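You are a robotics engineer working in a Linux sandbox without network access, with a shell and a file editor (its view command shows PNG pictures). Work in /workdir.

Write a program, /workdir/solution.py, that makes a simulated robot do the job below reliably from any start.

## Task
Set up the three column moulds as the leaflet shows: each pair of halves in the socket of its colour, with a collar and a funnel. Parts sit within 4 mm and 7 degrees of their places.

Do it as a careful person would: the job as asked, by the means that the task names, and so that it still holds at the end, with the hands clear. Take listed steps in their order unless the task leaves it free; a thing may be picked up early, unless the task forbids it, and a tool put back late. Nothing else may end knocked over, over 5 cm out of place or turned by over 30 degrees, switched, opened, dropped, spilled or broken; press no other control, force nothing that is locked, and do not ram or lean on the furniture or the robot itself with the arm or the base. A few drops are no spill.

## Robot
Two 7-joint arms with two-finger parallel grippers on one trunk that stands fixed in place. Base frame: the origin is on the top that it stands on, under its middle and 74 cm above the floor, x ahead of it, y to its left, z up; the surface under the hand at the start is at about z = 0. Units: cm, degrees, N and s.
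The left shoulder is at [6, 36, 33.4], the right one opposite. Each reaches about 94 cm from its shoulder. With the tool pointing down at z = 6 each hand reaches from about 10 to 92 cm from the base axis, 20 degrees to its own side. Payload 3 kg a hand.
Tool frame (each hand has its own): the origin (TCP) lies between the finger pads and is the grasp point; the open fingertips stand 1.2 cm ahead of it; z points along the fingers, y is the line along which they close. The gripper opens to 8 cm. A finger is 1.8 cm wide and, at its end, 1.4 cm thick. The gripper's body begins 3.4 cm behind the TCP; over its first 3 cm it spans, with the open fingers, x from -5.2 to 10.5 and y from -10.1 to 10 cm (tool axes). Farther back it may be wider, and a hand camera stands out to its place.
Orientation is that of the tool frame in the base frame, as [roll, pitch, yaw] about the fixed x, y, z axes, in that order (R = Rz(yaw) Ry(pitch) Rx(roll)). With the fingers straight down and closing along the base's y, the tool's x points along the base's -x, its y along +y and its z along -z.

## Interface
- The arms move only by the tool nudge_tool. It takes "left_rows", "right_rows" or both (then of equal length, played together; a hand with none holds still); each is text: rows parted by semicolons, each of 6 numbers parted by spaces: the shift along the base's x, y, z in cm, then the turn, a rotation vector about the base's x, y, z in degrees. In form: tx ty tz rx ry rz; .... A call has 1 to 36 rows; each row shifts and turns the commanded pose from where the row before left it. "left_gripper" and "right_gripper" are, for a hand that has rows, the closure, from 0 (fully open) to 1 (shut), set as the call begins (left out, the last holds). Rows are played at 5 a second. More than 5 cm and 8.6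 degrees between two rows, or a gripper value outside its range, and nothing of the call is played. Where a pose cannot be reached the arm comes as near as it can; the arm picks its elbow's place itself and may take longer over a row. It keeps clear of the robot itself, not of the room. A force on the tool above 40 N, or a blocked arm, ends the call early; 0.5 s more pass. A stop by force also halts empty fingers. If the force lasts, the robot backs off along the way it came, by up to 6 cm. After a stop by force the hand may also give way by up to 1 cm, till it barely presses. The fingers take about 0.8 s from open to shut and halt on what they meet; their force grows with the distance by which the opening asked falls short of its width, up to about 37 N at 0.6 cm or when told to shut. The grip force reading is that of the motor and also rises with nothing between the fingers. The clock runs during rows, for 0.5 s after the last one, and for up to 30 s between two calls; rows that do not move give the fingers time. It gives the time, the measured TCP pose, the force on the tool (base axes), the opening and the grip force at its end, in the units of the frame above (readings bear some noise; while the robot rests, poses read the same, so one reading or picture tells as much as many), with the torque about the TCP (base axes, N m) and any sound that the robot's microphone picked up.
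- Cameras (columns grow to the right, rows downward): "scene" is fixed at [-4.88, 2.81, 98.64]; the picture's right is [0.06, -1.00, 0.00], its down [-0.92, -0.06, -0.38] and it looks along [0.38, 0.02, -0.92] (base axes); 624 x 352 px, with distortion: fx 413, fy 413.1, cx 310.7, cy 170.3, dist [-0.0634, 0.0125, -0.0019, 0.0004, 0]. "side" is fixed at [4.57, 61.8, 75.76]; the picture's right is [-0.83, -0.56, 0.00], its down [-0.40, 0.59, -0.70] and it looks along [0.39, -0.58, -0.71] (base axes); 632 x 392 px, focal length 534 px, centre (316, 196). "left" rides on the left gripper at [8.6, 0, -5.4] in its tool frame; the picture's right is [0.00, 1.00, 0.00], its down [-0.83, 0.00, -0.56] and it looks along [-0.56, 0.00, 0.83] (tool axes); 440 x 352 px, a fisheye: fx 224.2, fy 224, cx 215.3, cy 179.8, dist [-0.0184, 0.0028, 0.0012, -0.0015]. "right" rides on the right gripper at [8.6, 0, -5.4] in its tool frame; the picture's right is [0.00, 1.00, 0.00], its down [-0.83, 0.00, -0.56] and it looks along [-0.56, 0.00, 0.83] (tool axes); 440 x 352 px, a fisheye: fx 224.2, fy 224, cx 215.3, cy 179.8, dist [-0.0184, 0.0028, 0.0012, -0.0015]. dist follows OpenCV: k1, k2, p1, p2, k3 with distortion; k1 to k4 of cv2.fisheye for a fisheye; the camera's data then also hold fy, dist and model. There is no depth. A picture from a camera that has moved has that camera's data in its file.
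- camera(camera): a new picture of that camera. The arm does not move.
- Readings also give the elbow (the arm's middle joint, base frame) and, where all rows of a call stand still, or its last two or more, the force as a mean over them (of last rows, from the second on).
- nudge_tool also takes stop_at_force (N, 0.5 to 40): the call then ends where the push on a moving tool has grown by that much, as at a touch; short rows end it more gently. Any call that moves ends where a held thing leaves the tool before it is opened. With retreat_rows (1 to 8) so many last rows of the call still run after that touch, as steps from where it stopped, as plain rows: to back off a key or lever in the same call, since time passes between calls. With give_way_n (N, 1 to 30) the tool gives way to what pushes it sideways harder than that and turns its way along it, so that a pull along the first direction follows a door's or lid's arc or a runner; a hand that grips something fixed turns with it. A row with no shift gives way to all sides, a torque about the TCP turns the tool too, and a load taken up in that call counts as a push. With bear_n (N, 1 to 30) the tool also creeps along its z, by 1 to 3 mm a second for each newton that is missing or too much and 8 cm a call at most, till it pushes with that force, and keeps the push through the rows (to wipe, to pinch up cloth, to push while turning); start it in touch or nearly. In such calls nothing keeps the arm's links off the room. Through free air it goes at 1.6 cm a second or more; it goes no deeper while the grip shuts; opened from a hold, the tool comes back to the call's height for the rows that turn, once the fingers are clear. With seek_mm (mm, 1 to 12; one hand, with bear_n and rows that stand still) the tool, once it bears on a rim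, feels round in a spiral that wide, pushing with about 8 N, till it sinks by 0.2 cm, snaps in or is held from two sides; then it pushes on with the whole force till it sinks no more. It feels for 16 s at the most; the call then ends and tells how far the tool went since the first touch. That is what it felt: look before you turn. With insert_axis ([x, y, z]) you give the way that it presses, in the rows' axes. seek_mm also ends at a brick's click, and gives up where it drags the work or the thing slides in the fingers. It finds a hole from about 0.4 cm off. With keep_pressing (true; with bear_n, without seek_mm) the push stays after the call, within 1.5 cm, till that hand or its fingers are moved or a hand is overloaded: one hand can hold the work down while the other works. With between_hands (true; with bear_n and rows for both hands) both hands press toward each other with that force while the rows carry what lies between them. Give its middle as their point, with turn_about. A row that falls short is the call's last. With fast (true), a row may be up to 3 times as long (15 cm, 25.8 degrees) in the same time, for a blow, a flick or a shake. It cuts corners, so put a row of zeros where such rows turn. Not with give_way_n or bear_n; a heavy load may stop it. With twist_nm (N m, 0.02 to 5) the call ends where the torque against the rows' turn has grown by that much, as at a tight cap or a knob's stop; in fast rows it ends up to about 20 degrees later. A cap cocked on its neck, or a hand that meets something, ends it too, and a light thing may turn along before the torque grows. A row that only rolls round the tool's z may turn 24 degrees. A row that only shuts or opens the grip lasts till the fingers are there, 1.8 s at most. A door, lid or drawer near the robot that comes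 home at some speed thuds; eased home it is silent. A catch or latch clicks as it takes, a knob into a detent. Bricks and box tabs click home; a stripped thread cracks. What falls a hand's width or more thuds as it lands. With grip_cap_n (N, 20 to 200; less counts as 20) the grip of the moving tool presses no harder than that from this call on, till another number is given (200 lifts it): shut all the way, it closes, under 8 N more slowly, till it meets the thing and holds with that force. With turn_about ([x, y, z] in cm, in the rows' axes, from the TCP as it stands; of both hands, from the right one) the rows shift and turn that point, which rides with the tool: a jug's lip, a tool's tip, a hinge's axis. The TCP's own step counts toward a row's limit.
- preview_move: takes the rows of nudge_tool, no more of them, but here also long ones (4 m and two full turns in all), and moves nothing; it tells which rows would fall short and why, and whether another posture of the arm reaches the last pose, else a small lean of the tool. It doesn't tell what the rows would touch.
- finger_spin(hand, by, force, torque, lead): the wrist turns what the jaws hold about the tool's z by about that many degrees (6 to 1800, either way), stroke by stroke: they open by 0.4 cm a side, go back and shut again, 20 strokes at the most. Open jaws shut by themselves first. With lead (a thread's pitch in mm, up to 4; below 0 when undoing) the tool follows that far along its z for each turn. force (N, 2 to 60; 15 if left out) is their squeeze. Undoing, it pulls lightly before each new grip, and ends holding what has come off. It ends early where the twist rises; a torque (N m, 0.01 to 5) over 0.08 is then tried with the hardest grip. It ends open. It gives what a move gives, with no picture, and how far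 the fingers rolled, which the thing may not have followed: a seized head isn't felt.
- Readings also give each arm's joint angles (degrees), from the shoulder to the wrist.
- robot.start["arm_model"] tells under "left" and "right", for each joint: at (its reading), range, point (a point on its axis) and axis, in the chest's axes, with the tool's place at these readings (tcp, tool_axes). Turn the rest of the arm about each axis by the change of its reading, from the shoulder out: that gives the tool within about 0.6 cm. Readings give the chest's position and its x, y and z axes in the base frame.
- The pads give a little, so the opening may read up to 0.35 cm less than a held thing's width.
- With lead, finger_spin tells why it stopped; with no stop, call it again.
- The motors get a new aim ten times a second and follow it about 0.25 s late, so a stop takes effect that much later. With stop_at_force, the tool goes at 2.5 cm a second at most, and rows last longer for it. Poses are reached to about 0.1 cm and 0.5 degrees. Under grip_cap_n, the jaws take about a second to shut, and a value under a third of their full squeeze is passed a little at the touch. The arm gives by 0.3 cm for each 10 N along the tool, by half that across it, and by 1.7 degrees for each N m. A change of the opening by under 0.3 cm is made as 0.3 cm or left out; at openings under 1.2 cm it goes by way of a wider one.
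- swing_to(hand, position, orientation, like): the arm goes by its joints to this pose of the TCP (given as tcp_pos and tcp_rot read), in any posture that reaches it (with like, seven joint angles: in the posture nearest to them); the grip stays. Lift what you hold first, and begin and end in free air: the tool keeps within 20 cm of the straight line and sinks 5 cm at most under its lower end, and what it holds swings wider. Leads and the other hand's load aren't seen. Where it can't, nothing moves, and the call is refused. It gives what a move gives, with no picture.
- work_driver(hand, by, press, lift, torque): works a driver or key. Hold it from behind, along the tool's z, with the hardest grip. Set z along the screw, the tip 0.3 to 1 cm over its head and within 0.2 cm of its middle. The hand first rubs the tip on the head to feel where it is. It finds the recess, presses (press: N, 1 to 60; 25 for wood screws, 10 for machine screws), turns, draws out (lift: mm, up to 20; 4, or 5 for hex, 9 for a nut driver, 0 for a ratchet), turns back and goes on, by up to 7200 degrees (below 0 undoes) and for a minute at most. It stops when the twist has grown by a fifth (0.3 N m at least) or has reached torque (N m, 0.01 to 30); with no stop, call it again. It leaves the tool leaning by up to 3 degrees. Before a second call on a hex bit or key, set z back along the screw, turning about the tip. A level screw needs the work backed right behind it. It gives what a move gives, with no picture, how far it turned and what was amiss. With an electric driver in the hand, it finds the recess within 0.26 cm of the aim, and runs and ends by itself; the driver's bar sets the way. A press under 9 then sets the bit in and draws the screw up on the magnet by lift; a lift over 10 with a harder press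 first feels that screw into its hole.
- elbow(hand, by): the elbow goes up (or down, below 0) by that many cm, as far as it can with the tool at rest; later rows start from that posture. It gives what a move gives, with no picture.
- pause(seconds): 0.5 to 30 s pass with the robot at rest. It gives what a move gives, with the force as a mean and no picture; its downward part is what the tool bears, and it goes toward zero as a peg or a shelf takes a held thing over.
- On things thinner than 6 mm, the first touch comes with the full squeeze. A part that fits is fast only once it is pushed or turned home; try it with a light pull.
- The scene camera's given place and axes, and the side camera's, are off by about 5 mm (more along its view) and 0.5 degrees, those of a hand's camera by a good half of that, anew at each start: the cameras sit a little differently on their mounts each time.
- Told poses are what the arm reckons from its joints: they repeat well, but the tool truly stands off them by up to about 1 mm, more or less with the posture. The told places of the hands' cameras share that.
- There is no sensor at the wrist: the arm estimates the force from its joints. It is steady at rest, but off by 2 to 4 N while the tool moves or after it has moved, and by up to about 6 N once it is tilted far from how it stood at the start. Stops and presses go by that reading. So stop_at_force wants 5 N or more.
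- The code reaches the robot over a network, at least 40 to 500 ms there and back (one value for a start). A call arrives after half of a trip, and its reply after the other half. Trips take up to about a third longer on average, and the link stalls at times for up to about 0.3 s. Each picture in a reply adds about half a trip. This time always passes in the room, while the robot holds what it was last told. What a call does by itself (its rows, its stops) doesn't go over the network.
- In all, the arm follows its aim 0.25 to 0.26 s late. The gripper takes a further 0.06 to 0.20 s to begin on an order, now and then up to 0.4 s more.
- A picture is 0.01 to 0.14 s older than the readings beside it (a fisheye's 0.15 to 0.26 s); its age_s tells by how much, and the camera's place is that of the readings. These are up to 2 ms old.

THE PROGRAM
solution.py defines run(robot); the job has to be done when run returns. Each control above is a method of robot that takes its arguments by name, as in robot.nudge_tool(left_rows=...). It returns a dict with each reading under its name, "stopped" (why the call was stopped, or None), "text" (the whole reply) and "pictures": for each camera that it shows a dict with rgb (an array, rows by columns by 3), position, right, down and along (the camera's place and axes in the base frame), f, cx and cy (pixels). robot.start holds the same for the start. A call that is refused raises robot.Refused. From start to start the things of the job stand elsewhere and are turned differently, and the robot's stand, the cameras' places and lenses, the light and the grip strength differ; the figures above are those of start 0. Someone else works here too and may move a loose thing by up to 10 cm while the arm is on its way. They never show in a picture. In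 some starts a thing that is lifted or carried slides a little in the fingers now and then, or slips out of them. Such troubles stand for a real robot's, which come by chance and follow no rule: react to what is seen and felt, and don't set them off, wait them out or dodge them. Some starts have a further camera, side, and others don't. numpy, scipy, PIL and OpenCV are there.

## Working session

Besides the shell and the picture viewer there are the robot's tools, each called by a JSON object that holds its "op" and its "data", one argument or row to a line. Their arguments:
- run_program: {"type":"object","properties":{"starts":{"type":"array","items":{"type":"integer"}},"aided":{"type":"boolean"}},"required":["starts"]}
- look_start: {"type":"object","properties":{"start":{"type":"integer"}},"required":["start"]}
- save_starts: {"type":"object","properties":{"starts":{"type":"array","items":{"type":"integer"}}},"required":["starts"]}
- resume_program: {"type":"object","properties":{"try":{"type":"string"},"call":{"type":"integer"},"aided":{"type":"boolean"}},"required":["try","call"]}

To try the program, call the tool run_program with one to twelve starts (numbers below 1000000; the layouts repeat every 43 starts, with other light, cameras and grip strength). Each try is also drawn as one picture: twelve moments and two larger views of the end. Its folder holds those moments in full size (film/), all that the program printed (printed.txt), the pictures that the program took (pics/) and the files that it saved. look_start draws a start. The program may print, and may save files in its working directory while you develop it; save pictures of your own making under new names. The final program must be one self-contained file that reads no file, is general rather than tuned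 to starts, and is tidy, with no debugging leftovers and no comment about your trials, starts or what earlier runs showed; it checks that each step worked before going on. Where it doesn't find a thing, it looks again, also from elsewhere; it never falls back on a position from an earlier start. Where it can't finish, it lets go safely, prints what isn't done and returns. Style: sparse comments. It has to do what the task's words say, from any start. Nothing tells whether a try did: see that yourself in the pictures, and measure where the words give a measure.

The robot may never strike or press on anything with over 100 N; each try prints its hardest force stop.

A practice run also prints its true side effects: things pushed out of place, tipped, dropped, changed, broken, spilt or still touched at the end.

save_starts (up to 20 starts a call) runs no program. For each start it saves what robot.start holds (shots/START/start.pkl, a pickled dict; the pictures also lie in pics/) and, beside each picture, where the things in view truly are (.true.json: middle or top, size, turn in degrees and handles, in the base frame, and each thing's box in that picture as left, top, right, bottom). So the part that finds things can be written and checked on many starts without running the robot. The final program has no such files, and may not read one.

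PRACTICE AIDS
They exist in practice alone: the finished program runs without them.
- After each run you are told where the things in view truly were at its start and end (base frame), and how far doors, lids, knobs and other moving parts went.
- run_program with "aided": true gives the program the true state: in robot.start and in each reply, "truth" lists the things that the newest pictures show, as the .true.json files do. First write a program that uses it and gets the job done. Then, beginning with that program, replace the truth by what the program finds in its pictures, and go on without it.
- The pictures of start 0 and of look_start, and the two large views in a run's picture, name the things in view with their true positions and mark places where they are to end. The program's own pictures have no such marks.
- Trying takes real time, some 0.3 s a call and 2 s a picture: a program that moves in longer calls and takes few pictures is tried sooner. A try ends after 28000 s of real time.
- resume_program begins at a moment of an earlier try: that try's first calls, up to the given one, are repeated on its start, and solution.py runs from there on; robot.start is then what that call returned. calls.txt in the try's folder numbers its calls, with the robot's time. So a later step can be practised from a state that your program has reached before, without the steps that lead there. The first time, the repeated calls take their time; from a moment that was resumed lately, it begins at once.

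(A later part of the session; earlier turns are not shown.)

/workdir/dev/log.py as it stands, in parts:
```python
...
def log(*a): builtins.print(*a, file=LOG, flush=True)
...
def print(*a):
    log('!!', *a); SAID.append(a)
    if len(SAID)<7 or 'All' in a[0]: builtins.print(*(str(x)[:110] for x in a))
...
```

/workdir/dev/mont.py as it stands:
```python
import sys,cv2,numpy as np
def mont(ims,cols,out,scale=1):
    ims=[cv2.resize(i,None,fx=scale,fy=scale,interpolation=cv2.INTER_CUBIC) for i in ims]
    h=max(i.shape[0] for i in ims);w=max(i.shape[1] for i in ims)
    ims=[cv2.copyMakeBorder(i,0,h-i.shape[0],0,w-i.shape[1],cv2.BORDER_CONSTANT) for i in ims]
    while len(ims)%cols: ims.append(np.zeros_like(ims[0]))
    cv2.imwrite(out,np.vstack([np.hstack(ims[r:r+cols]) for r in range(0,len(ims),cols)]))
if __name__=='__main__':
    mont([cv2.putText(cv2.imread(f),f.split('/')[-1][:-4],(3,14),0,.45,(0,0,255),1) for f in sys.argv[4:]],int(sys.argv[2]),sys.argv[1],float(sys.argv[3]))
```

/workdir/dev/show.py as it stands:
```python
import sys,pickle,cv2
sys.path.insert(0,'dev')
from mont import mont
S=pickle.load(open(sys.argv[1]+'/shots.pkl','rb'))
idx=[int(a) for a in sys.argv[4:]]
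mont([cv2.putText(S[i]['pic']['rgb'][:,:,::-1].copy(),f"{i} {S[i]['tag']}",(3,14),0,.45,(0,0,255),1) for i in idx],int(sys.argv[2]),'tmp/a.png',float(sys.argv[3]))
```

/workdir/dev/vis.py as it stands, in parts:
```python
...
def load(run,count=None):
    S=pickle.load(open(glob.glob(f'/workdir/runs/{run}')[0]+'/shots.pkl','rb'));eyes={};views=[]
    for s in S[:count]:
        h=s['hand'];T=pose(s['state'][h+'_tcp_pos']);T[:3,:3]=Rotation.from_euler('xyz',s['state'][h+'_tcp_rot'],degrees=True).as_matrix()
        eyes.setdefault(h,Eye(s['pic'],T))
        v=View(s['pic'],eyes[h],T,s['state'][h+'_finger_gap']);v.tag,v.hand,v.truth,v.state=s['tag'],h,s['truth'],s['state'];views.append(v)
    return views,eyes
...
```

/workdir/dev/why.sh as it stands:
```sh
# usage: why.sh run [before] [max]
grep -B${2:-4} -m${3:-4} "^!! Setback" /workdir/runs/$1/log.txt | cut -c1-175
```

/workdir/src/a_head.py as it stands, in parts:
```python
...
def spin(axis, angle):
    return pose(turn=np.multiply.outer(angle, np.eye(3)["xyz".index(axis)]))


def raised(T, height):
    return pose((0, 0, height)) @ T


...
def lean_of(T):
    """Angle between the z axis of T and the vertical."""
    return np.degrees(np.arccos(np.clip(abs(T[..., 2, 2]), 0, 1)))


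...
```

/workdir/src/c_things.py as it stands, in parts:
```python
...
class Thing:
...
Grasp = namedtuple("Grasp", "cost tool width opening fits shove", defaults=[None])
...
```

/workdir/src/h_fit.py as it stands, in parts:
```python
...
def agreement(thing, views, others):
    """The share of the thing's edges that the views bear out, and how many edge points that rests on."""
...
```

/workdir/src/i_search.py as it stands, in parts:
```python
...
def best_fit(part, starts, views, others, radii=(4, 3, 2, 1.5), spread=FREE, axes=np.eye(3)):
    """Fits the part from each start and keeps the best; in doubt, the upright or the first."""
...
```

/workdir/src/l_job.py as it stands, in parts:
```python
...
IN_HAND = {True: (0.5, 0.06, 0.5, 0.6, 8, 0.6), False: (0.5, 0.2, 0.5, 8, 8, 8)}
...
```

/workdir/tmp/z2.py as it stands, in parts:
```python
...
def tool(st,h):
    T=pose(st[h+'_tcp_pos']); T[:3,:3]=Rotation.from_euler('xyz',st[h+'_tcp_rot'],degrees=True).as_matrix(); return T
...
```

```bash
cd /workdir; awk '/^state 7$/,/^state 14$/' runs/021_start103/log.txt | grep -v "^      " | grep -v "follow 5" | cut -c1-190 | head -90
```

```text
state 7
GOAL yellow [25.51 12.46  6.68] tilt 0.0 lean 0.0 0.0s
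  grip 8 [25.98, 19.76, 23.56] F[-0.1, 0.0, 1.3] gap 8.0 margin 59  0.1
!! DROPPED ON PURPOSE yellow half [25.98 19.76 23.56]
!! Setback: dropped
state 8
  shot 46 scan<survey t395.9 right [24.5, 17.16, 30.03] gap 8.0
  shot 47 scan<survey t401.6 right [28.99, 19.78, 30.06] gap 8.0
  shot 48 scan<survey t407.8 right [24.48, 22.34, 29.96] gap 8.0
    follow 3  rack [32.49 32.45 -0.  ] yaw 90.2 tilt 0.0 s0.82  ERR [-0.01 -0.05  0.  ] y0.2 true tilt 0
    follow 3  stand [25.62 13.32 -0.02] yaw -7.9 tilt 0.0 s0.87  ERR [ 0.02 -0.08  0.  ] y0.1 true tilt 0
    follow 3 FAILED yellow half [26.95 28.87  6.29] yaw 90.2 tilt 0.0 s0.02  ERR [5.85 3.77 5.39] y71.2 true tilt 90
    track 3  yellow half [25.71 14.29  6.7 ] yaw -7.6 tilt 0.0 s0.66 yellow [  0.66 225.17] ERR [ 0.01 -0.01 -0.  ] y0.4 true tilt 0
    track 3  green half [17.36 15.33  6.7 ] yaw -8.2 tilt 0.0 s0.68 green [  0.63 197.68] ERR [ 0.06 -0.07  0.  ] y-0.2 true tilt 0
    track 3  green half [17.12 13.61  6.69] yaw 172.4 tilt 0.1 s0.72 green [  0.64 149.73] ERR [ 0.02  0.01 -0.01] y0.4 true tilt 0
    follow 3  purple half [32.53 36.06  6.3 ] yaw 91.5 tilt 0.0 s0.71  ERR [ 0.03 -0.04 -0.  ] y1.5 true tilt 0
    follow 3  purple half [38.1  28.86  6.3 ] yaw 89.3 tilt 0.0 s0.74  ERR [ 0.   -0.04 -0.  ] y-0.7 true tilt 0
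UPDATE 3 views 4s missing {} hints [] 
state 9
PICK ('half', 'yellow') right yellow half [21.1  25.04  0.86] yaw 18.6 tilt 90.4 s0.76  w 4.970294997461916 at [-0.03 -1.77 -2.07] lean 90.0 0.0 15.5s
  grip 5.870294997461916 [21.7, 23.07, 17.6] F[-0.2, 0.0, 1.8] gap 5.91 margin 15  0.1
  shot 49 pick_up<work t436.9 right [21.7, 23.07, 17.6] gap 5.91
    follow 1  yellow half [21.12 25.1   0.89] yaw 18.4 tilt 89.5 s0.83  ERR [ 0.02 -0.   -0.01] y-0.6 true tilt 90
  shot 50 pick_up<work t441.1 right [21.79, 23.13, 4.29] gap 5.91
    follow 2  yellow half [21.12 25.09  0.85] yaw 18.5 tilt 90.2 s0.77  ERR [ 0.02 -0.01 -0.05] y-0.5 true tilt 90
  feel [21.76, 23.15, 2.61] F[0.6, 0.1, 0.9] gap 5.91 margin 16  left [ 0.03 -0.01  0.03]
  grip 0 [21.77, 23.15, 2.6] F[0.8, 0.2, 1.6] gap 4.29 margin 16  43.9
  shot 51 look_at_load<g t451.1 right [21.79, 23.1, 17.57] gap 4.29
    held yellow half [21.3  25.7  17.51] yaw 2.2 tilt 27.3 s0.30  grasp [ 0.39 -2.43 -0.97] ERR [-0.3   0.7   1.61] y0.2 true tilt 90
state 10
!! Setback: there is nowhere to put the yellow half
state 11
  shot 52 scan<survey t457.0 right [21.27, 26.02, 29.99] gap 4.29
  shot 53 scan<survey t463.0 right [24.76, 23.15, 29.96] gap 4.29
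  shot 54 scan<survey t468.7 right [20.29, 20.54, 29.98] gap 4.29
    follow 2  rack [32.51 32.51 -0.  ] yaw 90.0 tilt 0.0 s0.66  ERR [0.01 0.01 0.  ] y0.0 true tilt 0
    follow 3  stand [25.62 13.37 -0.02] yaw -7.9 tilt 0.0 s0.54  ERR [ 0.02 -0.03  0.  ] y0.1 true tilt 0
    track 2  yellow half [25.73 14.32  6.69] yaw -7.6 tilt 0.0 s0.66 yellow [  0.47 156.59] ERR [ 0.03  0.02 -0.01] y0.4 true tilt 0
    track 3 FAILED green half [17.36 15.37  6.7 ] yaw -8.2 tilt 0.0 s0.68 green [  0.22 133.92] ERR [ 0.06 -0.03 -0.  ] y-0.2 true tilt 0
    follow 3 FAILED green half [17.36 15.37  6.7 ] yaw -8.2 tilt 0.0 s0.23 green ERR [ 0.06 -0.03 -0.  ] y-0.2 true tilt 0
    track 2  green half [17.12 13.61  6.69] yaw 172.4 tilt 0.1 s0.72 green [  0.49 147.7 ] ERR [ 0.02  0.01 -0.01] y0.4 true tilt 0
    follow 2  purple half [32.52 36.1   6.3 ] yaw 89.6 tilt 0.0 s0.79  ERR [ 0.02 -0.   -0.  ] y-0.4 true tilt 0
UPDATE 3 views 4s missing {('half', 'green'): 1} hints [array([17.36, 15.49])] 
  shot 55 scan<survey t481.7 right [16.8, 18.45, 27.16] gap 4.29
  shot 56 scan<survey t488.0 right [20.34, 15.49, 27.22] gap 4.29
  shot 57 scan<survey t493.9 right [15.86, 12.88, 27.18] gap 4.29
    follow 4  rack [32.51 32.49 -0.01] yaw 90.1 tilt 0.0 s0.76  ERR [ 0.01 -0.01  0.  ] y0.1 true tilt 0
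    track 5  yellow half [25.74 14.28  6.69] yaw -7.7 tilt 0.0 s0.66 yellow [  0.4  410.24] ERR [ 0.04 -0.02 -0.01] y0.3 true tilt 0
    track 5 FAILED green half [17.13 13.6   6.69] yaw 172.3 tilt 0.1 s0.72 green [  0.22 395.55] ERR [ 0.03 -0.   -0.01] y0.3 true tilt 0
    follow 2  purple half [32.52 36.1   6.3 ] yaw 89.6 tilt 0.0 s0.79  ERR [ 0.02 -0.   -0.  ] y-0.4 true tilt 0
    follow 2  purple half [38.09 28.89  6.3 ] yaw 90.0 tilt 0.0 s0.78  ERR [-0.01 -0.01 -0.  ] y0.0 true tilt 0
UPDATE 6 views 6s missing {('half', 'green'): 2} hints [] 
  shot 58 scan<survey t507.6 right [30.53, 2.55, 31.97] gap 4.29
  shot 59 scan<survey t513.2 right [30.55, -2.58, 32.02] gap 4.29
  shot 60 scan<survey t519.0 right [34.95, 0.0, 31.99] gap 4.29
    follow 4  rack [32.51 32.49 -0.01] yaw 90.1 tilt 0.0 s0.76  ERR [ 0.01 -0.01  0.  ] y0.1 true tilt 0
    follow 2  tray [ 33.86 -17.72   0.  ] yaw 88.5 tilt 0.0 s0.69  ERR [-0.04 -0.02  0.  ] y-0.5 true tilt 0
    track 5  yellow half [25.74 14.3   6.69] yaw -8.5 tilt 0.0 s0.41 yellow [  0.41 410.67] ERR [ 0.04 -0.   -0.01] y-0.5 true tilt 0
    follow 2  funnel [ 33.69 -21.41   2.6 ] yaw 0.6 tilt 0.0 s0.59  ERR [-0.11  0.09 -0.  ] y0.0 true tilt 0
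    follow 2  funnel [ 27.3  -21.14   2.6 ] yaw -3.9 tilt 0.0 s0.64  ERR [ 0.1   0.16 -0.  ] y0.0 true tilt 0
    follow 2  funnel [ 40.31 -21.5    2.6 ] yaw 1.4 tilt 0.0 s0.65  ERR [-0.09  0.2  -0.  ] y0.0 true tilt 0
    follow 4  collar [ 26.33 -12.42   2.4 ] yaw 115.5 tilt 0.0 s0.53  ERR [ 0.03 -0.02  0.  ] y0.5 true tilt 0
    follow 2  collar [ 43.08 -13.55   2.4 ] yaw -76.8 tilt 0.0 s0.86  ERR [-0.02 -0.05 -0.  ] y0.2 true tilt 0
    follow 2  collar [ 33.96 -14.1    2.4 ] yaw 88.4 tilt 0.0 s0.83  ERR [-0.04 -0.   -0.  ] y-0.6 true tilt 0
    follow 2  purple half [32.52 36.1   6.3 ] yaw 89.6 tilt 0.0 s0.79  ERR [ 0.02 -0.   -0.  ] y-0.4 true tilt 0
    follow 3  purple half [38.12 28.9   6.29] yaw 91.4 tilt 0.0 s0.81  ERR [ 0.02 -0.   -0.01] y1.4 true tilt 0
UPDATE 9 views 6s missing {('half', 'green'): 2} hints [] 
  shot 61 scan<survey t528.8 right [33.02, -28.0, 32.03] gap 4.29
  shot 62 scan<survey t533.8 right [28.55, -30.61, 32.0] gap 4.29
  shot 63 scan<survey t540.7 right [28.47, -25.4, 31.99] gap 4.29
    follow 4  rack [32.52 32.49 -0.01] yaw 90.1 tilt 0.0 s0.76  
    track 5  yellow half [25.74 14.3   6.69] yaw -8.6 tilt 0.0 s0.41 yellow [  0.41 410.67] ERR [ 0.04 -0.   -0.01] y-0.6 true tilt 0
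    follow 4  collar [ 43.06 -13.52   2.4 ] yaw -76.7 tilt 0.0 s0.85  ERR [-0.04 -0.02  0.  ] y0.3 true tilt 0
    follow 4  collar [ 33.95 -14.08   2.4 ] yaw 88.5 tilt 0.0 s0.83  ERR [-0.05  0.02 -0.  ] y-0.5 true tilt 0
    follow 2  purple half [32.52 36.1   6.3 ] yaw 89.6 tilt 0.0 s0.79  ERR [ 0.02 -0.   -0.  ] y-0.4 true tilt 0
    follow 3  purple half [38.12 28.9   6.29] yaw 91.5 tilt 0.0 s0.81  ERR [ 0.02 -0.   -0.01] y1.5 true tilt 0
UPDATE 12 views 13s missing {('half', 'green'): 2, ('funnel', None): 2} hints [array([ 27.3 , -21.25])] 
  shot 64 scan<survey t556.5 right [25.84, -18.69, 27.2] gap 4.29
  shot 65 scan<survey t564.9 right [25.8, -23.85, 27.2] gap 4.29
  shot 66 scan<survey t571.8 right [30.27, -21.31, 27.18] gap 4.29
    follow 4  rack [32.52 32.49 -0.01] yaw 90.1 tilt 0.0 s0.76  
    track 5  yellow half [25.74 14.3   6.69] yaw -8.6 tilt 0.0 s0.41 yellow [  0.41 410.68] ERR [ 0.04 -0.   -0.01] y-0.6 true tilt 0
    follow 2  purple half [32.52 36.1   6.3 ] yaw 89.6 tilt 0.0 s0.79  ERR [ 0.02 -0.   -0.  ] y-0.4 true tilt 0
    follow 3  purple half [38.12 28.9   6.29] yaw 91.5 tilt 0.0 s0.81  ERR [ 0.02 -0.   -0.01] y1.5 true tilt 0
UPDATE 15 views 10s missing {('half', 'green'): 2, ('funnel', None): 2} hints [] 
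  shot 67 scan<survey t591.3 right [32.95, 30.0, 32.03] gap 4.29
  shot 68 scan<survey t597.0 right [28.47, 27.36, 32.03] gap 4.29
  shot 69 scan<survey t607.4 right [28.51, 32.6, 32.03] gap 4.29
    track 5  yellow half [25.74 14.3   6.69] yaw -8.6 tilt 0.0 s0.41 yellow [  0.41 410.68] ERR [ 0.04 -0.   -0.01] y-0.6 true tilt 0
UPDATE 18 views 11s missing {('half', 'green'): 2, ('funnel', None): 2} hints [] 
```

```bash
cd /workdir; python dev/show.py runs/021_start103 2 1.3 50 51 52 53
```

```text
(no output)
```

View /workdir/tmp/a.png

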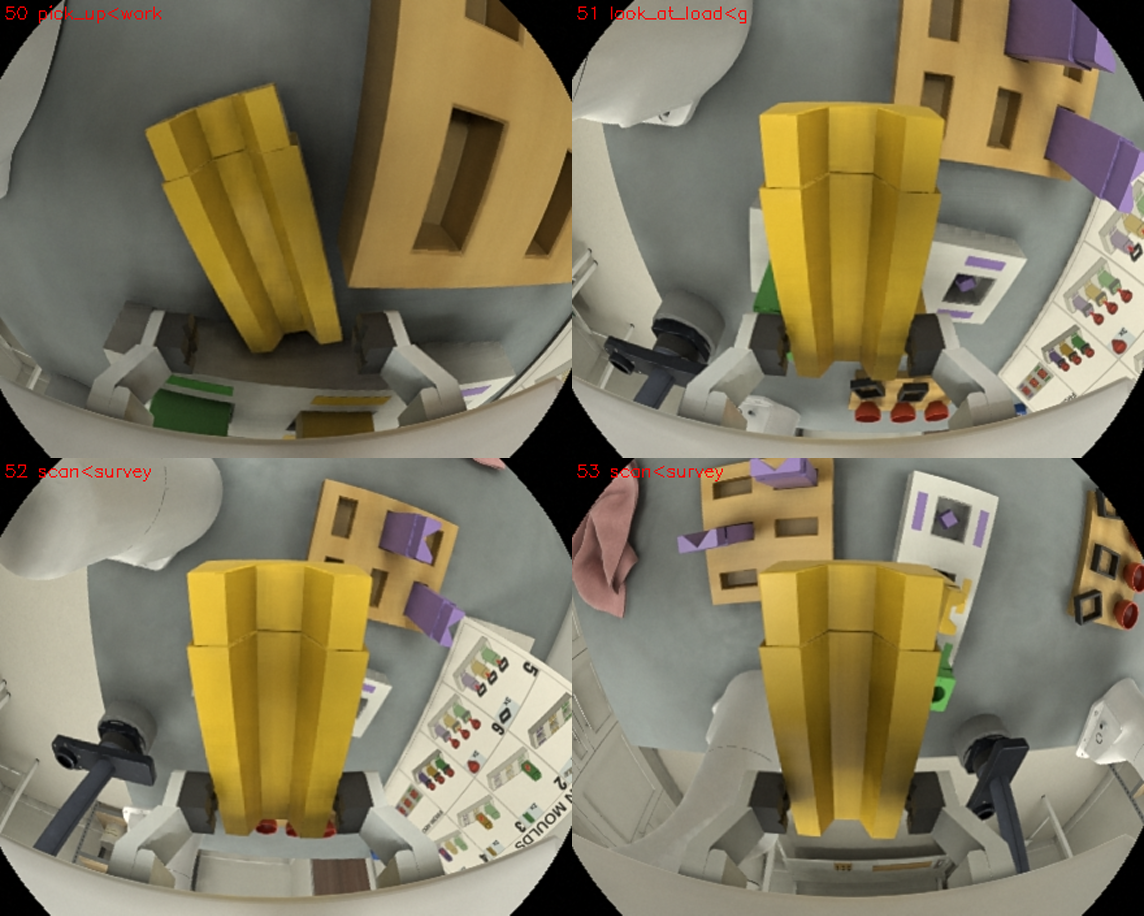

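```bash
cd /workdir; ls runs | tail -40 | tr '\n' ' '; for k in half collar funnel; do echo; echo $k; cat runs/01[5-9]_*/log.txt runs/02*/log.txt | grep "held.*$k" | grep -v "tilt 2[0-9].. s0.[34]" | sed -E 's/.* s(-?[0-9]\.[0-9]).*/\1/' | sort | uniq -c | tr '\n' ';'; done; echo; grep -c "" src/b_arm.py; cat src/b_arm.py
```

```text
010_start68 010_start76 010_start78 010_start84 011_start0 012_start0 013_start0 013_start12 014_start12 014_start15 014_start19 014_start26 014_start32 014_start5 015_start6 016_start0 016_start1 017_start0 017_start1 018_start12 018_start15 018_start19 018_start22 018_start32 018_start35 018_start41 018_start6 019_start0 020_start101 020_start104 020_start121 020_start92 020_start96 020_start98 021_start103 021_start86 021_start87 021_start93 021_start95 021_start99 
half
      9 0.4;     40 0.5;    143 0.6;    254 0.7;     90 0.8;
collar
      4 0.4;     14 0.5;    115 0.6;     87 0.7;      2 0.8;
funnel
      3 0.3;      5 0.4;     68 0.5;    169 0.6;      8 0.7;
222

# ---------------------------------------------------------------- the arms

DOWN = spin("y", 180)
JOINT_LOW = np.array([-164, -99, -164, 6, -164, -33, -209.0])
JOINT_HIGH = np.array([164, 99, 164, 174, 164, 179, 119.0])
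JOINT_SIGN = np.array([1, 1, 1, -1, 1, -1, 1.0])
JOINT_ZERO = np.array([0, 0, 0, 0, 0, 180, 0.0])
JOINT_WEIGHT = np.array([1, 1, 0.8, 0.8, 0.5, 0.5, 0.3])
LINKS = ((0, 33.4, 0), (0, 0, -90), (0, 31.6, 90), (8.25, 0, 90), (-8.25, 38.4, -90), (0, 0, 90), (8.8, 20.7, 90))
# The left arm is the mirror image of the right one.
ROOT = {"right": pose((6, -36, 0)), "left": pose((6, 36, 0)) @ np.diag([1, -1, 1, 1.0])}
FLANGE = {"right": np.diag([-1, -1, 1, 1.0]), "left": np.diag([-1, 1, 1, 1.0])}
PARK = np.array([18, -45, -72, 124, -42, 60, 0.0])
MAST = [box((-10, 5.2), 5.2, (0, 6)), box((-12, 7.3), 3, (6, 11.3)), box((-25, 2), 4, (60, 110)),
        box((-3, 1.6), 1.4, (0, 55), pose((0, 0, 10.5), (0, -13, 0)))]
FEET = [box((-10, 13.5), (y - 8, y + 8), (0, 30)) for y in (-36, 36)] + [box((-10, 9.5), 7, (0, 30))]
# The robot stays out of a round zone at the foot of each arm; its fingers may come a little closer than its palm.
PALM_ZONE = 12.2, 13.9
FINGER_ZONES = [box(10.3, 2.1, (0, 15), pose((6, y, 0), (0, 0, yaw))) for y in (-36, 36) for yaw in np.r_[0:180:22.5]]

# Capsules round the links: (link, one end, other end, radius).
CAPSULES = (
    (0, (0, 0, -30), (0, 0, -22), 7), (0, (0, 0, -18), (0, -2, -8), 5.7), (0, (0, -8.3, 0), (0, 6.8, 0), 6.2),
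    (0, (0, -3, -9), (0, -6, -3), 5.7), (1, (0, -3, 6), (0, -9, 3), 5.7), (1, (0, -10, 2), (0, -21, 0), 5.7),
    (2, (0, 0, -9), (5, 4, -3), 5.7), (2, (8.25, -6, 0), (8.25, 6, 0), 5.8), (3, (-4, 4, 4), (-8.25, 10, 0), 5.7),
    (4, (0, 0, -27), (0, 1, -20), 5.7), (4, (0, 6, -18), (0, 9.5, -5), 3.6), (4, (0, 0, 0), (0, 8, 0), 5.2),
    (5, (4, 0, 0), (8.8, -2, 0), 4.7), (5, (8.8, 1, 0), (8.8, 4.5, 0), 4.7), (6, (0, 0, -15), (0, 0, -12), 4.5),
    (6, (0, -7.2, -6.4), (0, 7.2, -6.4), 3.4), (6, (0, -7.2, -9.5), (0, 7.2, -9.5), 3.4),
    (6, (5, 0, -9), (9.3, 0, -6.4), 2.6), (6, (0, -3.5, -0.6), (0, 3.5, -0.6), 1.9))
BALL_LINK, BALL_AT, BALL_RADIUS = map(np.array, zip(*[
    (index, np.r_[p, 1], radius) for index, a, b, radius in CAPSULES
    for p in np.linspace(a, b, int(1.3 * np.linalg.norm(np.subtract(a, b)) / radius) + 2)]))
FOREARM = (BALL_LINK == 4) & (BALL_AT[:, 2] < -15)
MAY_MEET = (np.outer(BALL_LINK == 0, BALL_LINK >= 4) | np.outer(BALL_LINK <= 2, BALL_LINK >= 5)
            | np.outer(FOREARM, BALL_LINK == 6))
LIMB = (BALL_LINK > 0) & (BALL_LINK < 6)
WRIST = (BALL_LINK >= 4) & (LIMB | (np.hypot(*BALL_AT.T[:2]) < 2.5) & (BALL_AT[:, 2] < -3))
HAND_BODY = [box(3.2, 10.2, (-13, -3.4)), box((3, 8), 1.5, (-12, -6.6)),
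             box(2.2, 2.3, (-2.6, 0), pose((8.6, 0, -5.4), (0, -34, 0)))]


def finger_boxes(opening):
    sides = spin("z", np.array([0, 180]))
    return [box(width, (opening / 2, opening / 2 + thick), z, side) for side in sides
            for width, thick, z in ((0.9, 1.4, (-0.6, 1.2)), (1.05, 2.1, (-2, -0.6)), (1.05, 2.7, (-3.4, -2)))]


def link(index, angle):
    a, d, twist = LINKS[index]
    ct, st, c, s = np.cos(np.radians(twist)), np.sin(np.radians(twist)), np.cos(angle), np.sin(angle)
    T = np.zeros(np.shape(angle) + (4, 4))
    T[..., 0, 0], T[..., 0, 1], T[..., 0, 3] = c, -s, a
    T[..., 1, 0], T[..., 1, 1], T[..., 1, 2], T[..., 1, 3] = s * ct, c * ct, -st, -d * st
    T[..., 2, 0], T[..., 2, 1], T[..., 2, 2], T[..., 2, 3] = s * st, c * st, ct, d * ct
    T[..., 3, 3] = 1
    return T


def link_frames(hand, q):
    """The frames of the seven links; the last is the tool's."""
    angles = np.radians(q * JOINT_SIGN + JOINT_ZERO)
    frames = list(itertools.accumulate((link(i, angles[..., i]) for i in range(7)), np.matmul, initial=ROOT[hand]))
    return np.stack(frames[1:7] + [frames[7] @ FLANGE[hand]], -3)


def tool_at(hand, q):
    return link_frames(hand, q)[..., 6, :, :]


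def balls(hand, q):
    return np.einsum("...nij,nj->...ni", link_frames(hand, q)[..., BALL_LINK, :3, :], BALL_AT)


def ball_gaps(A, B):
    A, B, radii = (x.astype(np.float32) for x in (A, B, BALL_RADIUS[:, None] + BALL_RADIUS))
    square = (A * A).sum(-1)[..., None] + (B * B).sum(-1)[..., None, :] - 2 * A @ np.swapaxes(B, -1, -2)
    return np.sqrt(np.abs(square)) - radii


def joint_margin(q):
    stretched = q[..., 3] - 32
    return np.minimum(np.minimum(q - JOINT_LOW, JOINT_HIGH - q).min(-1), stretched)


def postures(hand, T):
    """Postures that put the tool at T, solved in closed form for a range of angles of the last joint."""
    q7 = np.arange(JOINT_LOW[6] + 2, JOINT_HIGH[6], 2.0)
    wrist = np.linalg.inv(ROOT[hand]) @ T @ FLANGE[hand] @ np.linalg.inv(link(6, np.radians(q7)))
    shoulder = np.einsum("nji,nj->ni", wrist[:, :3, :3], (0, 0, LINKS[0][1]) - wrist[:, :3, 3])
    offset, upper, fore = LINKS[3][0], LINKS[2][1], LINKS[4][1]
    a, b = np.hypot(upper, offset), np.hypot(fore, offset)
    found = []
    with np.errstate(invalid="ignore"):
        t4 = (np.arccos((a * a + b * b - (shoulder ** 2).sum(1)) / (2 * a * b))
              - np.pi - np.arctan2(offset, upper) - np.arctan2(offset, fore))
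        across, along = (np.einsum("nji,j->ni", link(3, t4)[:, :3, :3], (-offset, 0, -upper))[:, :2] + (offset, -fore)).T
        for branch in (1, -1):
            t6 = np.arctan2(*shoulder.T[:2]) + branch * np.arccos(along / np.hypot(*shoulder.T[:2]))
            s = np.einsum("nij,nj->ni", link(5, t6)[:, :3, :3], shoulder) * np.sign(across)[:, None]
            t5 = np.arctan2(-s[:, 1], s[:, 0])
            R = wrist[:, :3, :3] @ np.swapaxes((link(3, t4) @ link(4, t5) @ link(5, t6))[:, :3, :3], 1, 2)
            for k in (1, -1):
                t = np.c_[np.arctan2(k * R[:, 1, 2], k * R[:, 0, 2]), k * np.arccos(R[:, 2, 2]),
                          np.arctan2(k * R[:, 2, 1], -k * R[:, 2, 0]), t4, t5, t6]
                found.append(np.c_[((np.degrees(t) - JOINT_ZERO[:6]) * JOINT_SIGN[:6] + 180) % 360 - 180, q7])
        q = np.vstack(found)
        return q[joint_margin(q) > 0]


def follow(hand, q, T):
    """Brings the postures q to the nearby pose T with the least joint motion."""
    mirror = np.linalg.det(ROOT[hand])
    for _ in range(3):
        frames = link_frames(hand, q)
        axes = frames[:, :, :3, 2] * JOINT_SIGN[:, None] * mirror
        arms = frames[:, 6:, :3, 3] - frames[:, :, :3, 3]
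        Jt = np.concatenate([np.cross(axes, arms), 30 * axes], 2)
        shift, turn = difference(frames[:, 6], T)
        error = np.c_[shift, 30 * np.radians(turn)][..., None]
        q = q + np.degrees(Jt @ np.linalg.solve(np.swapaxes(Jt, 1, 2) @ Jt + 0.3 * np.eye(6), error))[..., 0]
    return q, apart(tool_at(hand, q), T)[0] < 0.1


def travel(q0, q1):
    return np.linalg.norm((q1 - q0) * JOINT_WEIGHT, axis=-1)


class Space:
    """What one arm has to keep clear of: itself, the other arm, the tall things, and all that lies below floor."""

    def __init__(self, hand, other_joints, tall, floor):
        self.hand, self.tall, self.floor = hand, tall, floor
        self.other = balls(HANDS[hand == "left"], other_joints)

    def robot_gap(self, B):
        own = ball_gaps(B, B)[:, MAY_MEET].min(1)
        mast = (point_gap(B, MAST) - BALL_RADIUS + ~LIMB).min(1)
        x, y, z = np.moveaxis(B[:, WRIST], -1, 0)
        zone = np.hypot((np.hypot(x - 6, abs(y) - 36) - PALM_ZONE[0]).clip(0), (z - PALM_ZONE[1]).clip(0))
        return np.min([own, mast, (zone - BALL_RADIUS[WRIST]).min(1) + 1.2, ball_gaps(B, self.other).min((1, 2))], 0)

    def room_gap(self, points, radii):
        return (np.minimum(point_gap(points, self.tall), points[..., 2] - self.floor) - radii).min(1)

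    def strain(self, q):
        """How awkward the postures are while the hand works low; infinite where they are ruled out."""
        B = balls(self.hand, q)
        margin, robot, room = joint_margin(q), self.robot_gap(B), self.room_gap(B[:, LIMB], BALL_RADIUS[LIMB])
        cost = (np.maximum(12 - margin, 0) ** 2 / 15 + np.maximum(6 - robot, 0) ** 2 / 2
                + np.maximum(6 - room, 0) ** 2 / 3 + (abs(q[:, 2]) + abs(q[:, 4])) / 90)
        return np.where((margin > 1.5) & (robot > 1.2) & (room > 1), cost, np.inf)

    def entry(self, path, near):
        """(cost, posture at path[0]) for running along the path, coming from the posture near."""
        q = postures(self.hand, path[-1])
        if not len(q):
            return np.inf, None
        cost = self.strain(q)
        order = np.argsort(cost + travel(near, q) / 100)
        order = order[np.isfinite(cost[order])]
        order = np.r_[order[:10], order[10::max(len(order) // 20, 1)]]
        q, cost = q[order], cost[order]
        for T in [T for a, b in itertools.pairwise(path[::-1]) for T in line(a, b)]:
            if len(q):
                q, reached = follow(self.hand, q, T)
                cost = np.maximum(cost, np.where(reached, self.strain(q), np.inf))
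                q, cost = q[np.isfinite(cost)], cost[np.isfinite(cost)]
        if not len(q):
            return np.inf, None
        cost = cost + travel(near, q) / 100
        return cost.min(), q[cost.argmin()]

    def gaps(self, q, load):
        B, T = balls(self.hand, q), tool_at(self.hand, q)
        robot, room = self.robot_gap(B), self.room_gap(B[:, BALL_LINK > 0], BALL_RADIUS[BALL_LINK > 0])
        if len(load):
            points = apply(T, load)
            room = np.minimum(room, self.room_gap(points, 0))
            for body, radii in ((B[:, BALL_LINK < 5], BALL_RADIUS[BALL_LINK < 5]), (self.other[None], BALL_RADIUS)):
                spacing = np.linalg.norm(points[:, :, None] - body[:, None], axis=-1) - radii
                robot = np.minimum(robot, spacing.min((1, 2)))
            robot = np.minimum(robot, point_gap(points, MAST).min(1))
        return np.c_[robot, room, joint_margin(q), (T[:, 2, 2] < -0.3) * 9.0]

    def route(self, start, goal, load, rng):
        """Postures to pass, in straight joint moves, from start to goal; load: carried points in tool axes."""
        wanted = np.array([4, 2.5, 2, 1.0])
        ends = np.array([start, goal])
        end_gaps = np.minimum(self.gaps(ends, load) - 0.3, wanted)

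        def allowed(q):
            eased = end_gaps[:, None] + (travel(ends[:, None], q)[..., None] - 4).clip(0) / 8
            return (self.gaps(q, load) >= np.minimum(eased.min(0), wanted)).all(1)

        def free(a, b):
            q = np.linspace(a, b, int(travel(a, b) / 2) + 2)
            return allowed(q[::5]).all() and allowed(q).all()

        if free(start, goal):
            return [goal]
        lifted = []
        for q, away in itertools.product(ends, ((0, 0, 3), (2, 0, 2), (-1, 0, 3))):
            T = tool_at(self.hand, q)
            for step in range(1, 7):
                q = follow(self.hand, q[None], displaced(T, np.multiply(away, step)))[0][0]
                lifted.append(q)
        between = start + rng.random((600, 1)) * (goal - start)
        vias = np.vstack([lifted, between + rng.normal(size=(600, 7)) * rng.uniform(5, 45, (600, 1))])
        vias = vias[allowed(vias)]
        from_start, to_goal = [], []
        for via in vias[np.argsort(travel(start, vias) + travel(goal, vias))][:150]:
            out, back = free(start, via), free(via, goal)
            if out and back:
                return [via, goal]
            for a, b in [(via, b) for b in to_goal[-6:] if out] + [(a, via) for a in from_start[-6:] if back]:
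                if free(a, b):
                    return [a, b, goal]
            from_start += [via] * bool(out)
            to_goal += [via] * bool(back)
        return None
```

```bash
cd /workdir; sh dev/why.sh 021_start86 14 8 | grep -B14 "does not go" | cut -c1-170
```

```text
    aim [array([-8.5 , -0.98,  6.7 ]), array([-8.48, -0.95,  6.7 ])]
  feel [34.16, 5.66, 12.02] F[0.5, 0.4, 0.9] gap 4.41 margin 36 stopped in row 8 (right hand): the force on the tool changed left [-0.   -0.1  -2.72]
  shot 53 look_at_load<g t386.1 right [34.18, 5.55, 13.3] gap 4.41
    held green half [34.16  5.01 10.14] yaw -0.7 tilt 1.5 s0.62  grasp [0.03 0.62 3.15] ERR [-0.04  0.01 -0.06] y0.3 true tilt 2
    follow 2  stand [25.76  4.06  0.01] yaw 179.4 tilt 0.0 s0.87  ERR [-0.04  0.06  0.  ] y-0.6 true tilt 0
    track 2  green half [34.22  3.13  6.7 ] yaw 179.9 tilt 0.3 s0.74 green [  0.68 143.98] ERR [-0.08  0.13 -0.  ] y-0.1 true tilt 0
    aim [array([-8.5 , -0.98,  6.7 ]), array([-8.47, -0.94,  6.7 ])]
  feel [34.45, 5.55, 12.64] F[0.3, 1.3, 0.2] gap 4.41 margin 36  left [-0.02  0.03  0.02]
  shot 54 look_at_load<g t388.9 right [34.45, 5.54, 12.66] gap 4.41
    held green half [34.4   4.83  9.49] yaw -0.8 tilt 1.2 s0.63  grasp [0.03 0.65 3.19] ERR [ 0.   -0.07 -0.01] y0.2 true tilt 1
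    follow 2  stand [25.75  4.08  0.02] yaw 179.4 tilt 0.0 s0.86  ERR [-0.05  0.08  0.  ] y-0.6 true tilt 0
    track 2  green half [34.21  3.16  6.7 ] yaw 179.9 tilt 0.4 s0.74 green [  0.67 144.04] ERR [-0.09  0.16 -0.  ] y-0.1 true tilt 0
    aim [array([-8.5 , -0.98,  6.7 ]), array([-8.48, -0.95,  6.7 ])]
  feel [34.41, 5.68, 12.03] F[0.4, -0.3, 1.8] gap 4.41 margin 36 stopped in row 9 (right hand): the force on the tool changed left [-0.02 -0.09 -2.73]
!! Setback: the green half does not go into its place
```

```bash
cd /workdir; grep -n "" runs/021_start86/log.txt | awk -F: '/^[0-9]+:PICK/{p=$1} /does not go/{print p, $1}'; awk '/^PICK/{buf=""} {buf=buf"\n"$0} /does not go/{print buf; exit}' runs/021_start86/log.txt | grep -E "PICK|GOAL|feel|grip|held" | cut -c1-200 | sed 's/stopped in row/ROW/; s/(right hand): the force on the tool changed//'
```

```text
195 285
PICK ('half', 'green') right green half [32.74  8.56  8.91] yaw -90.0 tilt 0.2 s0.71  w 4.4 at [0.   0.55 3.2 ] lean 0.0 0.0 1.4s
  grip 5.4 [33.3, 8.55, 23.6] F[-0.3, 0.7, 1.8] gap 5.38 margin 44  0.0
  feel [33.4, 8.5, 12.03] F[1.2, 1.3, 1.0] gap 5.38 margin 41  left [-0.06  0.07  0.03]
  grip 0 [33.39, 8.51, 12.03] F[1.0, 0.5, 0.8] gap 4.41 margin 41  39.7
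    held green half [32.81  8.47 20.43] yaw -90.1 tilt 0.3 s0.76  grasp [0.02 0.54 3.14] ERR [ 0.11 -0.03  0.03] y-0.1 true tilt 0
GOAL green [34.27  4.86  6.69] tilt 0.0 lean 0.0 0.0s
    held green half [34.17  4.85 20.43] yaw -0.8 tilt 0.3 s0.76  grasp [0.02 0.57 3.13] ERR [-0.03  0.05  0.03] y0.2 true tilt 0
  feel [34.34, 6.05, 14.48] F[0.2, 0.0, 2.0] gap 4.41 margin 38  left [-0.03 -0.01  0.05]
    held green half [34.3   5.51 11.42] yaw -0.7 tilt 0.8 s0.66  grasp [0.02 0.58 3.09] ERR [0.   0.11 0.02] y0.3 true tilt 0
  feel [34.28, 5.54, 12.61] F[0.8, 0.3, 1.2] gap 4.41 margin 37  left [ 0.01  0.01 -0.02]
    held green half [34.26  4.78  9.43] yaw -0.7 tilt 2.4 s0.63  grasp [0.02 0.65 3.18] ERR [-0.04 -0.12 -0.07] y0.3 true tilt 1
  feel [34.33, 5.51, 11.74] F[0.2, -0.4, 1.3] gap 4.41 margin 36 ROW 13 (right hand): the force on the tool change left [-0.05  0.04 -2.46]
    held green half [34.23  5.11 10.14] yaw -0.6 tilt 0.8 s0.57  grasp [0.03 0.61 3.15] ERR [ 0.03  0.01 -0.06] y0.4 true tilt 2
  feel [34.3, 5.59, 12.67] F[1.7, 1.1, 1.1] gap 4.41 margin 36  left [ 0.   -0.01 -0.02]
    held green half [34.28  4.9   9.48] yaw -0.6 tilt 0.8 s0.65  grasp [0.03 0.64 3.2 ] ERR [-0.02 -0.1  -0.02] y0.4 true tilt 1
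  feel [34.35, 5.66, 12.02] F[0.9, 0.2, 2.3] gap 4.41 margin 36 ROW 9  left [-0.06 -0.12 -2.72]
    held green half [34.17  4.98 10.13] yaw -0.5 tilt 0.4 s0.60  grasp [0.03 0.63 3.17] ERR [-0.03 -0.02 -0.07] y0.5 true tilt 2
  feel [34.29, 5.46, 12.69] F[0.9, 0.2, 1.2] gap 4.41 margin 36  left [-0.02  0.   -0.02]
    held green half [34.25  4.82  9.53] yaw -0.6 tilt 0.4 s0.64  grasp [0.03 0.64 3.19] ERR [-0.05 -0.08 -0.07] y0.4 true tilt 2
  feel [34.24, 5.35, 11.65] F[1.2, -0.6, 1.6] gap 4.41 margin 35 ROW 11 (right hand): the force on the tool change left [ 0.03  0.08 -2.35]
    held green half [34.22  4.96 10.14] yaw -0.4 tilt 0.7 s0.63  grasp [0.02 0.64 3.17] ERR [-0.08 -0.04 -0.06] y-0.4 true tilt 2
  feel [34.33, 5.71, 12.63] F[-1.8, 0.2, 1.3] gap 4.41 margin 36  left [-0.06  0.01  0.05]
    held green half [34.27  5.01  9.46] yaw -0.9 tilt 0.8 s0.65  grasp [0.02 0.65 3.2 ] ERR [-0.03 -0.19 -0.04] y0.1 true tilt 2
  feel [34.34, 5.79, 12.04] F[0.7, -0.3, 1.8] gap 4.41 margin 36 ROW 9  left [-0.07 -0.12 -2.73]
    held green half [34.22  5.15 10.05] yaw -0.4 tilt 0.6 s0.61  grasp [0.03 0.64 3.18] ERR [-0.08 -0.05 -0.05] y-0.4 true tilt 2
  feel [34.22, 5.53, 12.73] F[0.5, 2.0, 0.7] gap 4.41 margin 35  left [-0.06  0.08 -0.04]
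    held green half [34.16  4.89  9.57] yaw -0.8 tilt 0.3 s0.61  grasp [0.02 0.65 3.18] ERR [-0.04 -0.11 -0.03] y0.2 true tilt 2
  feel [34.16, 5.66, 12.02] F[0.5, 0.4, 0.9] gap 4.41 margin 36 ROW 8  left [-0.   -0.1  -2.72]
    held green half [34.16  5.01 10.14] yaw -0.7 tilt 1.5 s0.62  grasp [0.03 0.62 3.15] ERR [-0.04  0.01 -0.06] y0.3 true tilt 2
  feel [34.45, 5.55, 12.64] F[0.3, 1.3, 0.2] gap 4.41 margin 36  left [-0.02  0.03  0.02]
    held green half [34.4   4.83  9.49] yaw -0.8 tilt 1.2 s0.63  grasp [0.03 0.65 3.19] ERR [ 0.   -0.07 -0.01] y0.2 true tilt 1
  feel [34.41, 5.68, 12.03] F[0.4, -0.3, 1.8] gap 4.41 margin 36 ROW 9  left [-0.02 -0.09 -2.73]
```

```bash
cd /workdir; python dev/show.py runs/021_start86 2 1.3 42 43 53 54
```

```text
(no output)
```

View /workdir/tmp/a.png

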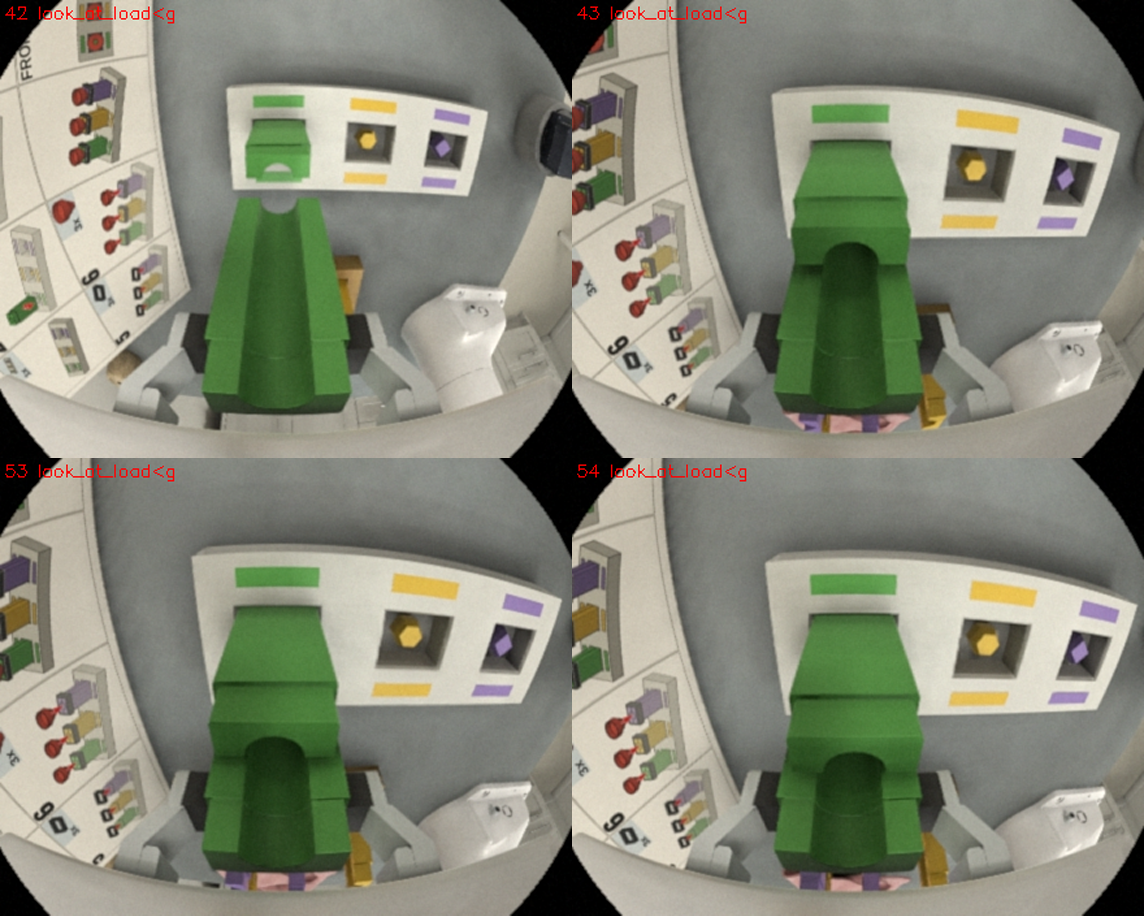

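```bash
cd /workdir; cat > tmp/st.py <<'E'
import glob,re,pickle,sys,numpy as np,collections
res=collections.defaultdict(list)
for d in sorted(sum((glob.glob(f'runs/{p}_*') for p in sys.argv[1:]),[])):
    try: L=open(d+'/log.txt').read().split('\n'); S=pickle.load(open(d+'/states.pkl','rb'))
    except Exception: continue
    st=None
    for i,l in enumerate(L):
        if l.startswith('state '): st=int(l.split()[1])
        if l.startswith('GOAL') and not l.startswith('GOAL None'):
            s=S[st]; kind=s['load'][1][0]; tool=s['load'][2][1]; col=l.split()[1]
            second=kind=='half' and any(t[0]=='half' and t[3]==col for t in s['things'])
            j=i+1; n=0; ok=False; feels=0
            while j<len(L) and not L[j].startswith(('state','!!')):
                if L[j].startswith('  feel'): feels+=1
                if L[j].startswith('  grip'): ok=True; break
                j+=1
            if feels<3: continue
            cam=tool[:3,3]+tool[:3,0]*8.6
            side='' if kind!='half' else 'groove' if cam[1]<-4 else 'back' if cam[1]>4 else 'side'
            res[kind,second,side].append((feels-1)//2 if ok else 9)
for k,v in sorted(res.items()): print(k,sorted(collections.Counter(v).items()))
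E
python tmp/st.py 014 015 016 017 018 019 020 021
```

```text
('collar', False, '') [(1, 64)]
('funnel', False, '') [(1, 56), (2, 1), (5, 1)]
('half', False, 'back') [(1, 22), (2, 6), (3, 2)]
('half', False, 'groove') [(1, 29)]
('half', False, 'side') [(1, 11), (2, 1)]
('half', True, 'back') [(1, 32), (2, 4), (3, 2)]
('half', True, 'groove') [(1, 24), (2, 4), (3, 1), (9, 1)]
```

```bash
cd /workdir; cat > tmp/sticky.py <<'E'
import sys; exec(open('dev/vis.py').read())
import os
rows=[]
for run in sys.argv[1:]:
    SS=pickle.load(open(f'runs/{run}/states.pkl','rb')); views,eyes=load(run)
    for i,S in enumerate(SS):
        if S['name']!='choose_goal' or S['load'][1][0]!='half': continue
        for h in S['eyes']: eyes[h].T=S['eyes'][h]
        things=[]
        for k,c,T,seat,score in S['things']:
            t=Thing(k,c,T); t.seat=seat; things.append(t)
        g0=Grasp(*S['load'][2]); part=Thing(*S['load'][1])
        if not g0.fits: continue
        tools={m:g0.tool for m in (-1,.03,.06)}
        j=S['shot']; out=[]
        while j<len(views) and views[j].tag.startswith('look_at_load'):
            v=views[j]; j+=1
            tr=[t for t in v.truth if 'half' in t['name'] and part.colour in t['name']]
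            t=min(tr,key=lambda t:np.linalg.norm(t['centre']-(v.tool@np.linalg.inv(g0.tool))[:3,3])) if tr else None
            line_=[]
            for m,tool in tools.items():
                exp=v.tool@np.linalg.inv(tool); part.T=exp; s0=agreement(part,[v],things)[0]
                slides=[raised(v.tool,-down)@spin("y",sw)@np.linalg.inv(tool) for down in (0,.4,.8) for sw in (0,9,-9)]
                best_fit(part,slides,[v],things,(8,6,4,3,2,1.5),IN_HAND[True],v.tool[:3,:3])
                s1=part.score
                if s1<s0+m or s1<.3: part.T=exp
                tools[m]=np.linalg.solve(part.T,v.tool)
                if t: line_+= [np.linalg.norm((part.T[:3,3]-t['centre'])[:2]),abs(lean_of(part.T)-t['tilt']),s1-s0]
            if t: rows.append([j-S['shot']]+line_)
    print(run,len(rows),flush=True)
pickle.dump(rows,open(f'tmp/sticky_{sys.argv[1]}.pkl','wb'))
E
export OMP_NUM_THREADS=1; (python tmp/sticky.py 021_start86 021_start87 021_start93 020_start92 020_start96 > tmp/s1.txt 2>&1 &  python tmp/sticky.py 021_start95 021_start99 020_start101 020_start104 > tmp/s2.txt 2>&1; wait); cat tmp/s1.txt tmp/s2.txt; python -c "
import pickle,glob,numpy as np
np.set_printoptions(precision=3,suppress=True,linewidth=150)
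R=np.array(sum((pickle.load(open(f,'rb')) for f in glob.glob('tmp/sticky_*.pkl')),[]))
for k in (1,2,3,4):
    r=R[R[:,0]==k] if k<4 else R[R[:,0]>=4]
    print(k,len(r),'rms',np.sqrt((r[:,1:]**2).mean(0)),'\n   p90',np.percentile(r[:,1:],90,axis=0))
"
```

```text
021_start86 34
021_start87 60
021_start93 78
020_start92 99
020_start96 119
021_start95 23
1 35 rms [0.166 0.522 0.036 0.165 0.545 0.036 0.165 0.59  0.036] 
   p90 [0.235 0.809 0.061 0.244 0.868 0.061 0.242 0.887 0.061]
2 31 rms [0.194 0.607 0.046 0.187 0.509 0.047 0.185 0.525 0.029] 
   p90 [0.284 0.814 0.029 0.275 0.795 0.024 0.259 0.825 0.033]
3 31 rms [0.166 0.731 0.015 0.159 0.603 0.024 0.162 0.548 0.027] 
   p90 [0.232 0.903 0.016 0.231 0.829 0.041 0.242 0.828 0.041]
4 22 rms [0.167 1.098 0.028 0.145 1.107 0.037 0.141 0.717 0.04 ] 
   p90 [0.277 1.639 0.032 0.246 1.773 0.027 0.246 0.918 0.05 ]bash:  8889 Killed                     python tmp/sticky.py 021_start95 021_start99 020_start101 020_start104 > tmp/s2.txt 2>&1
```

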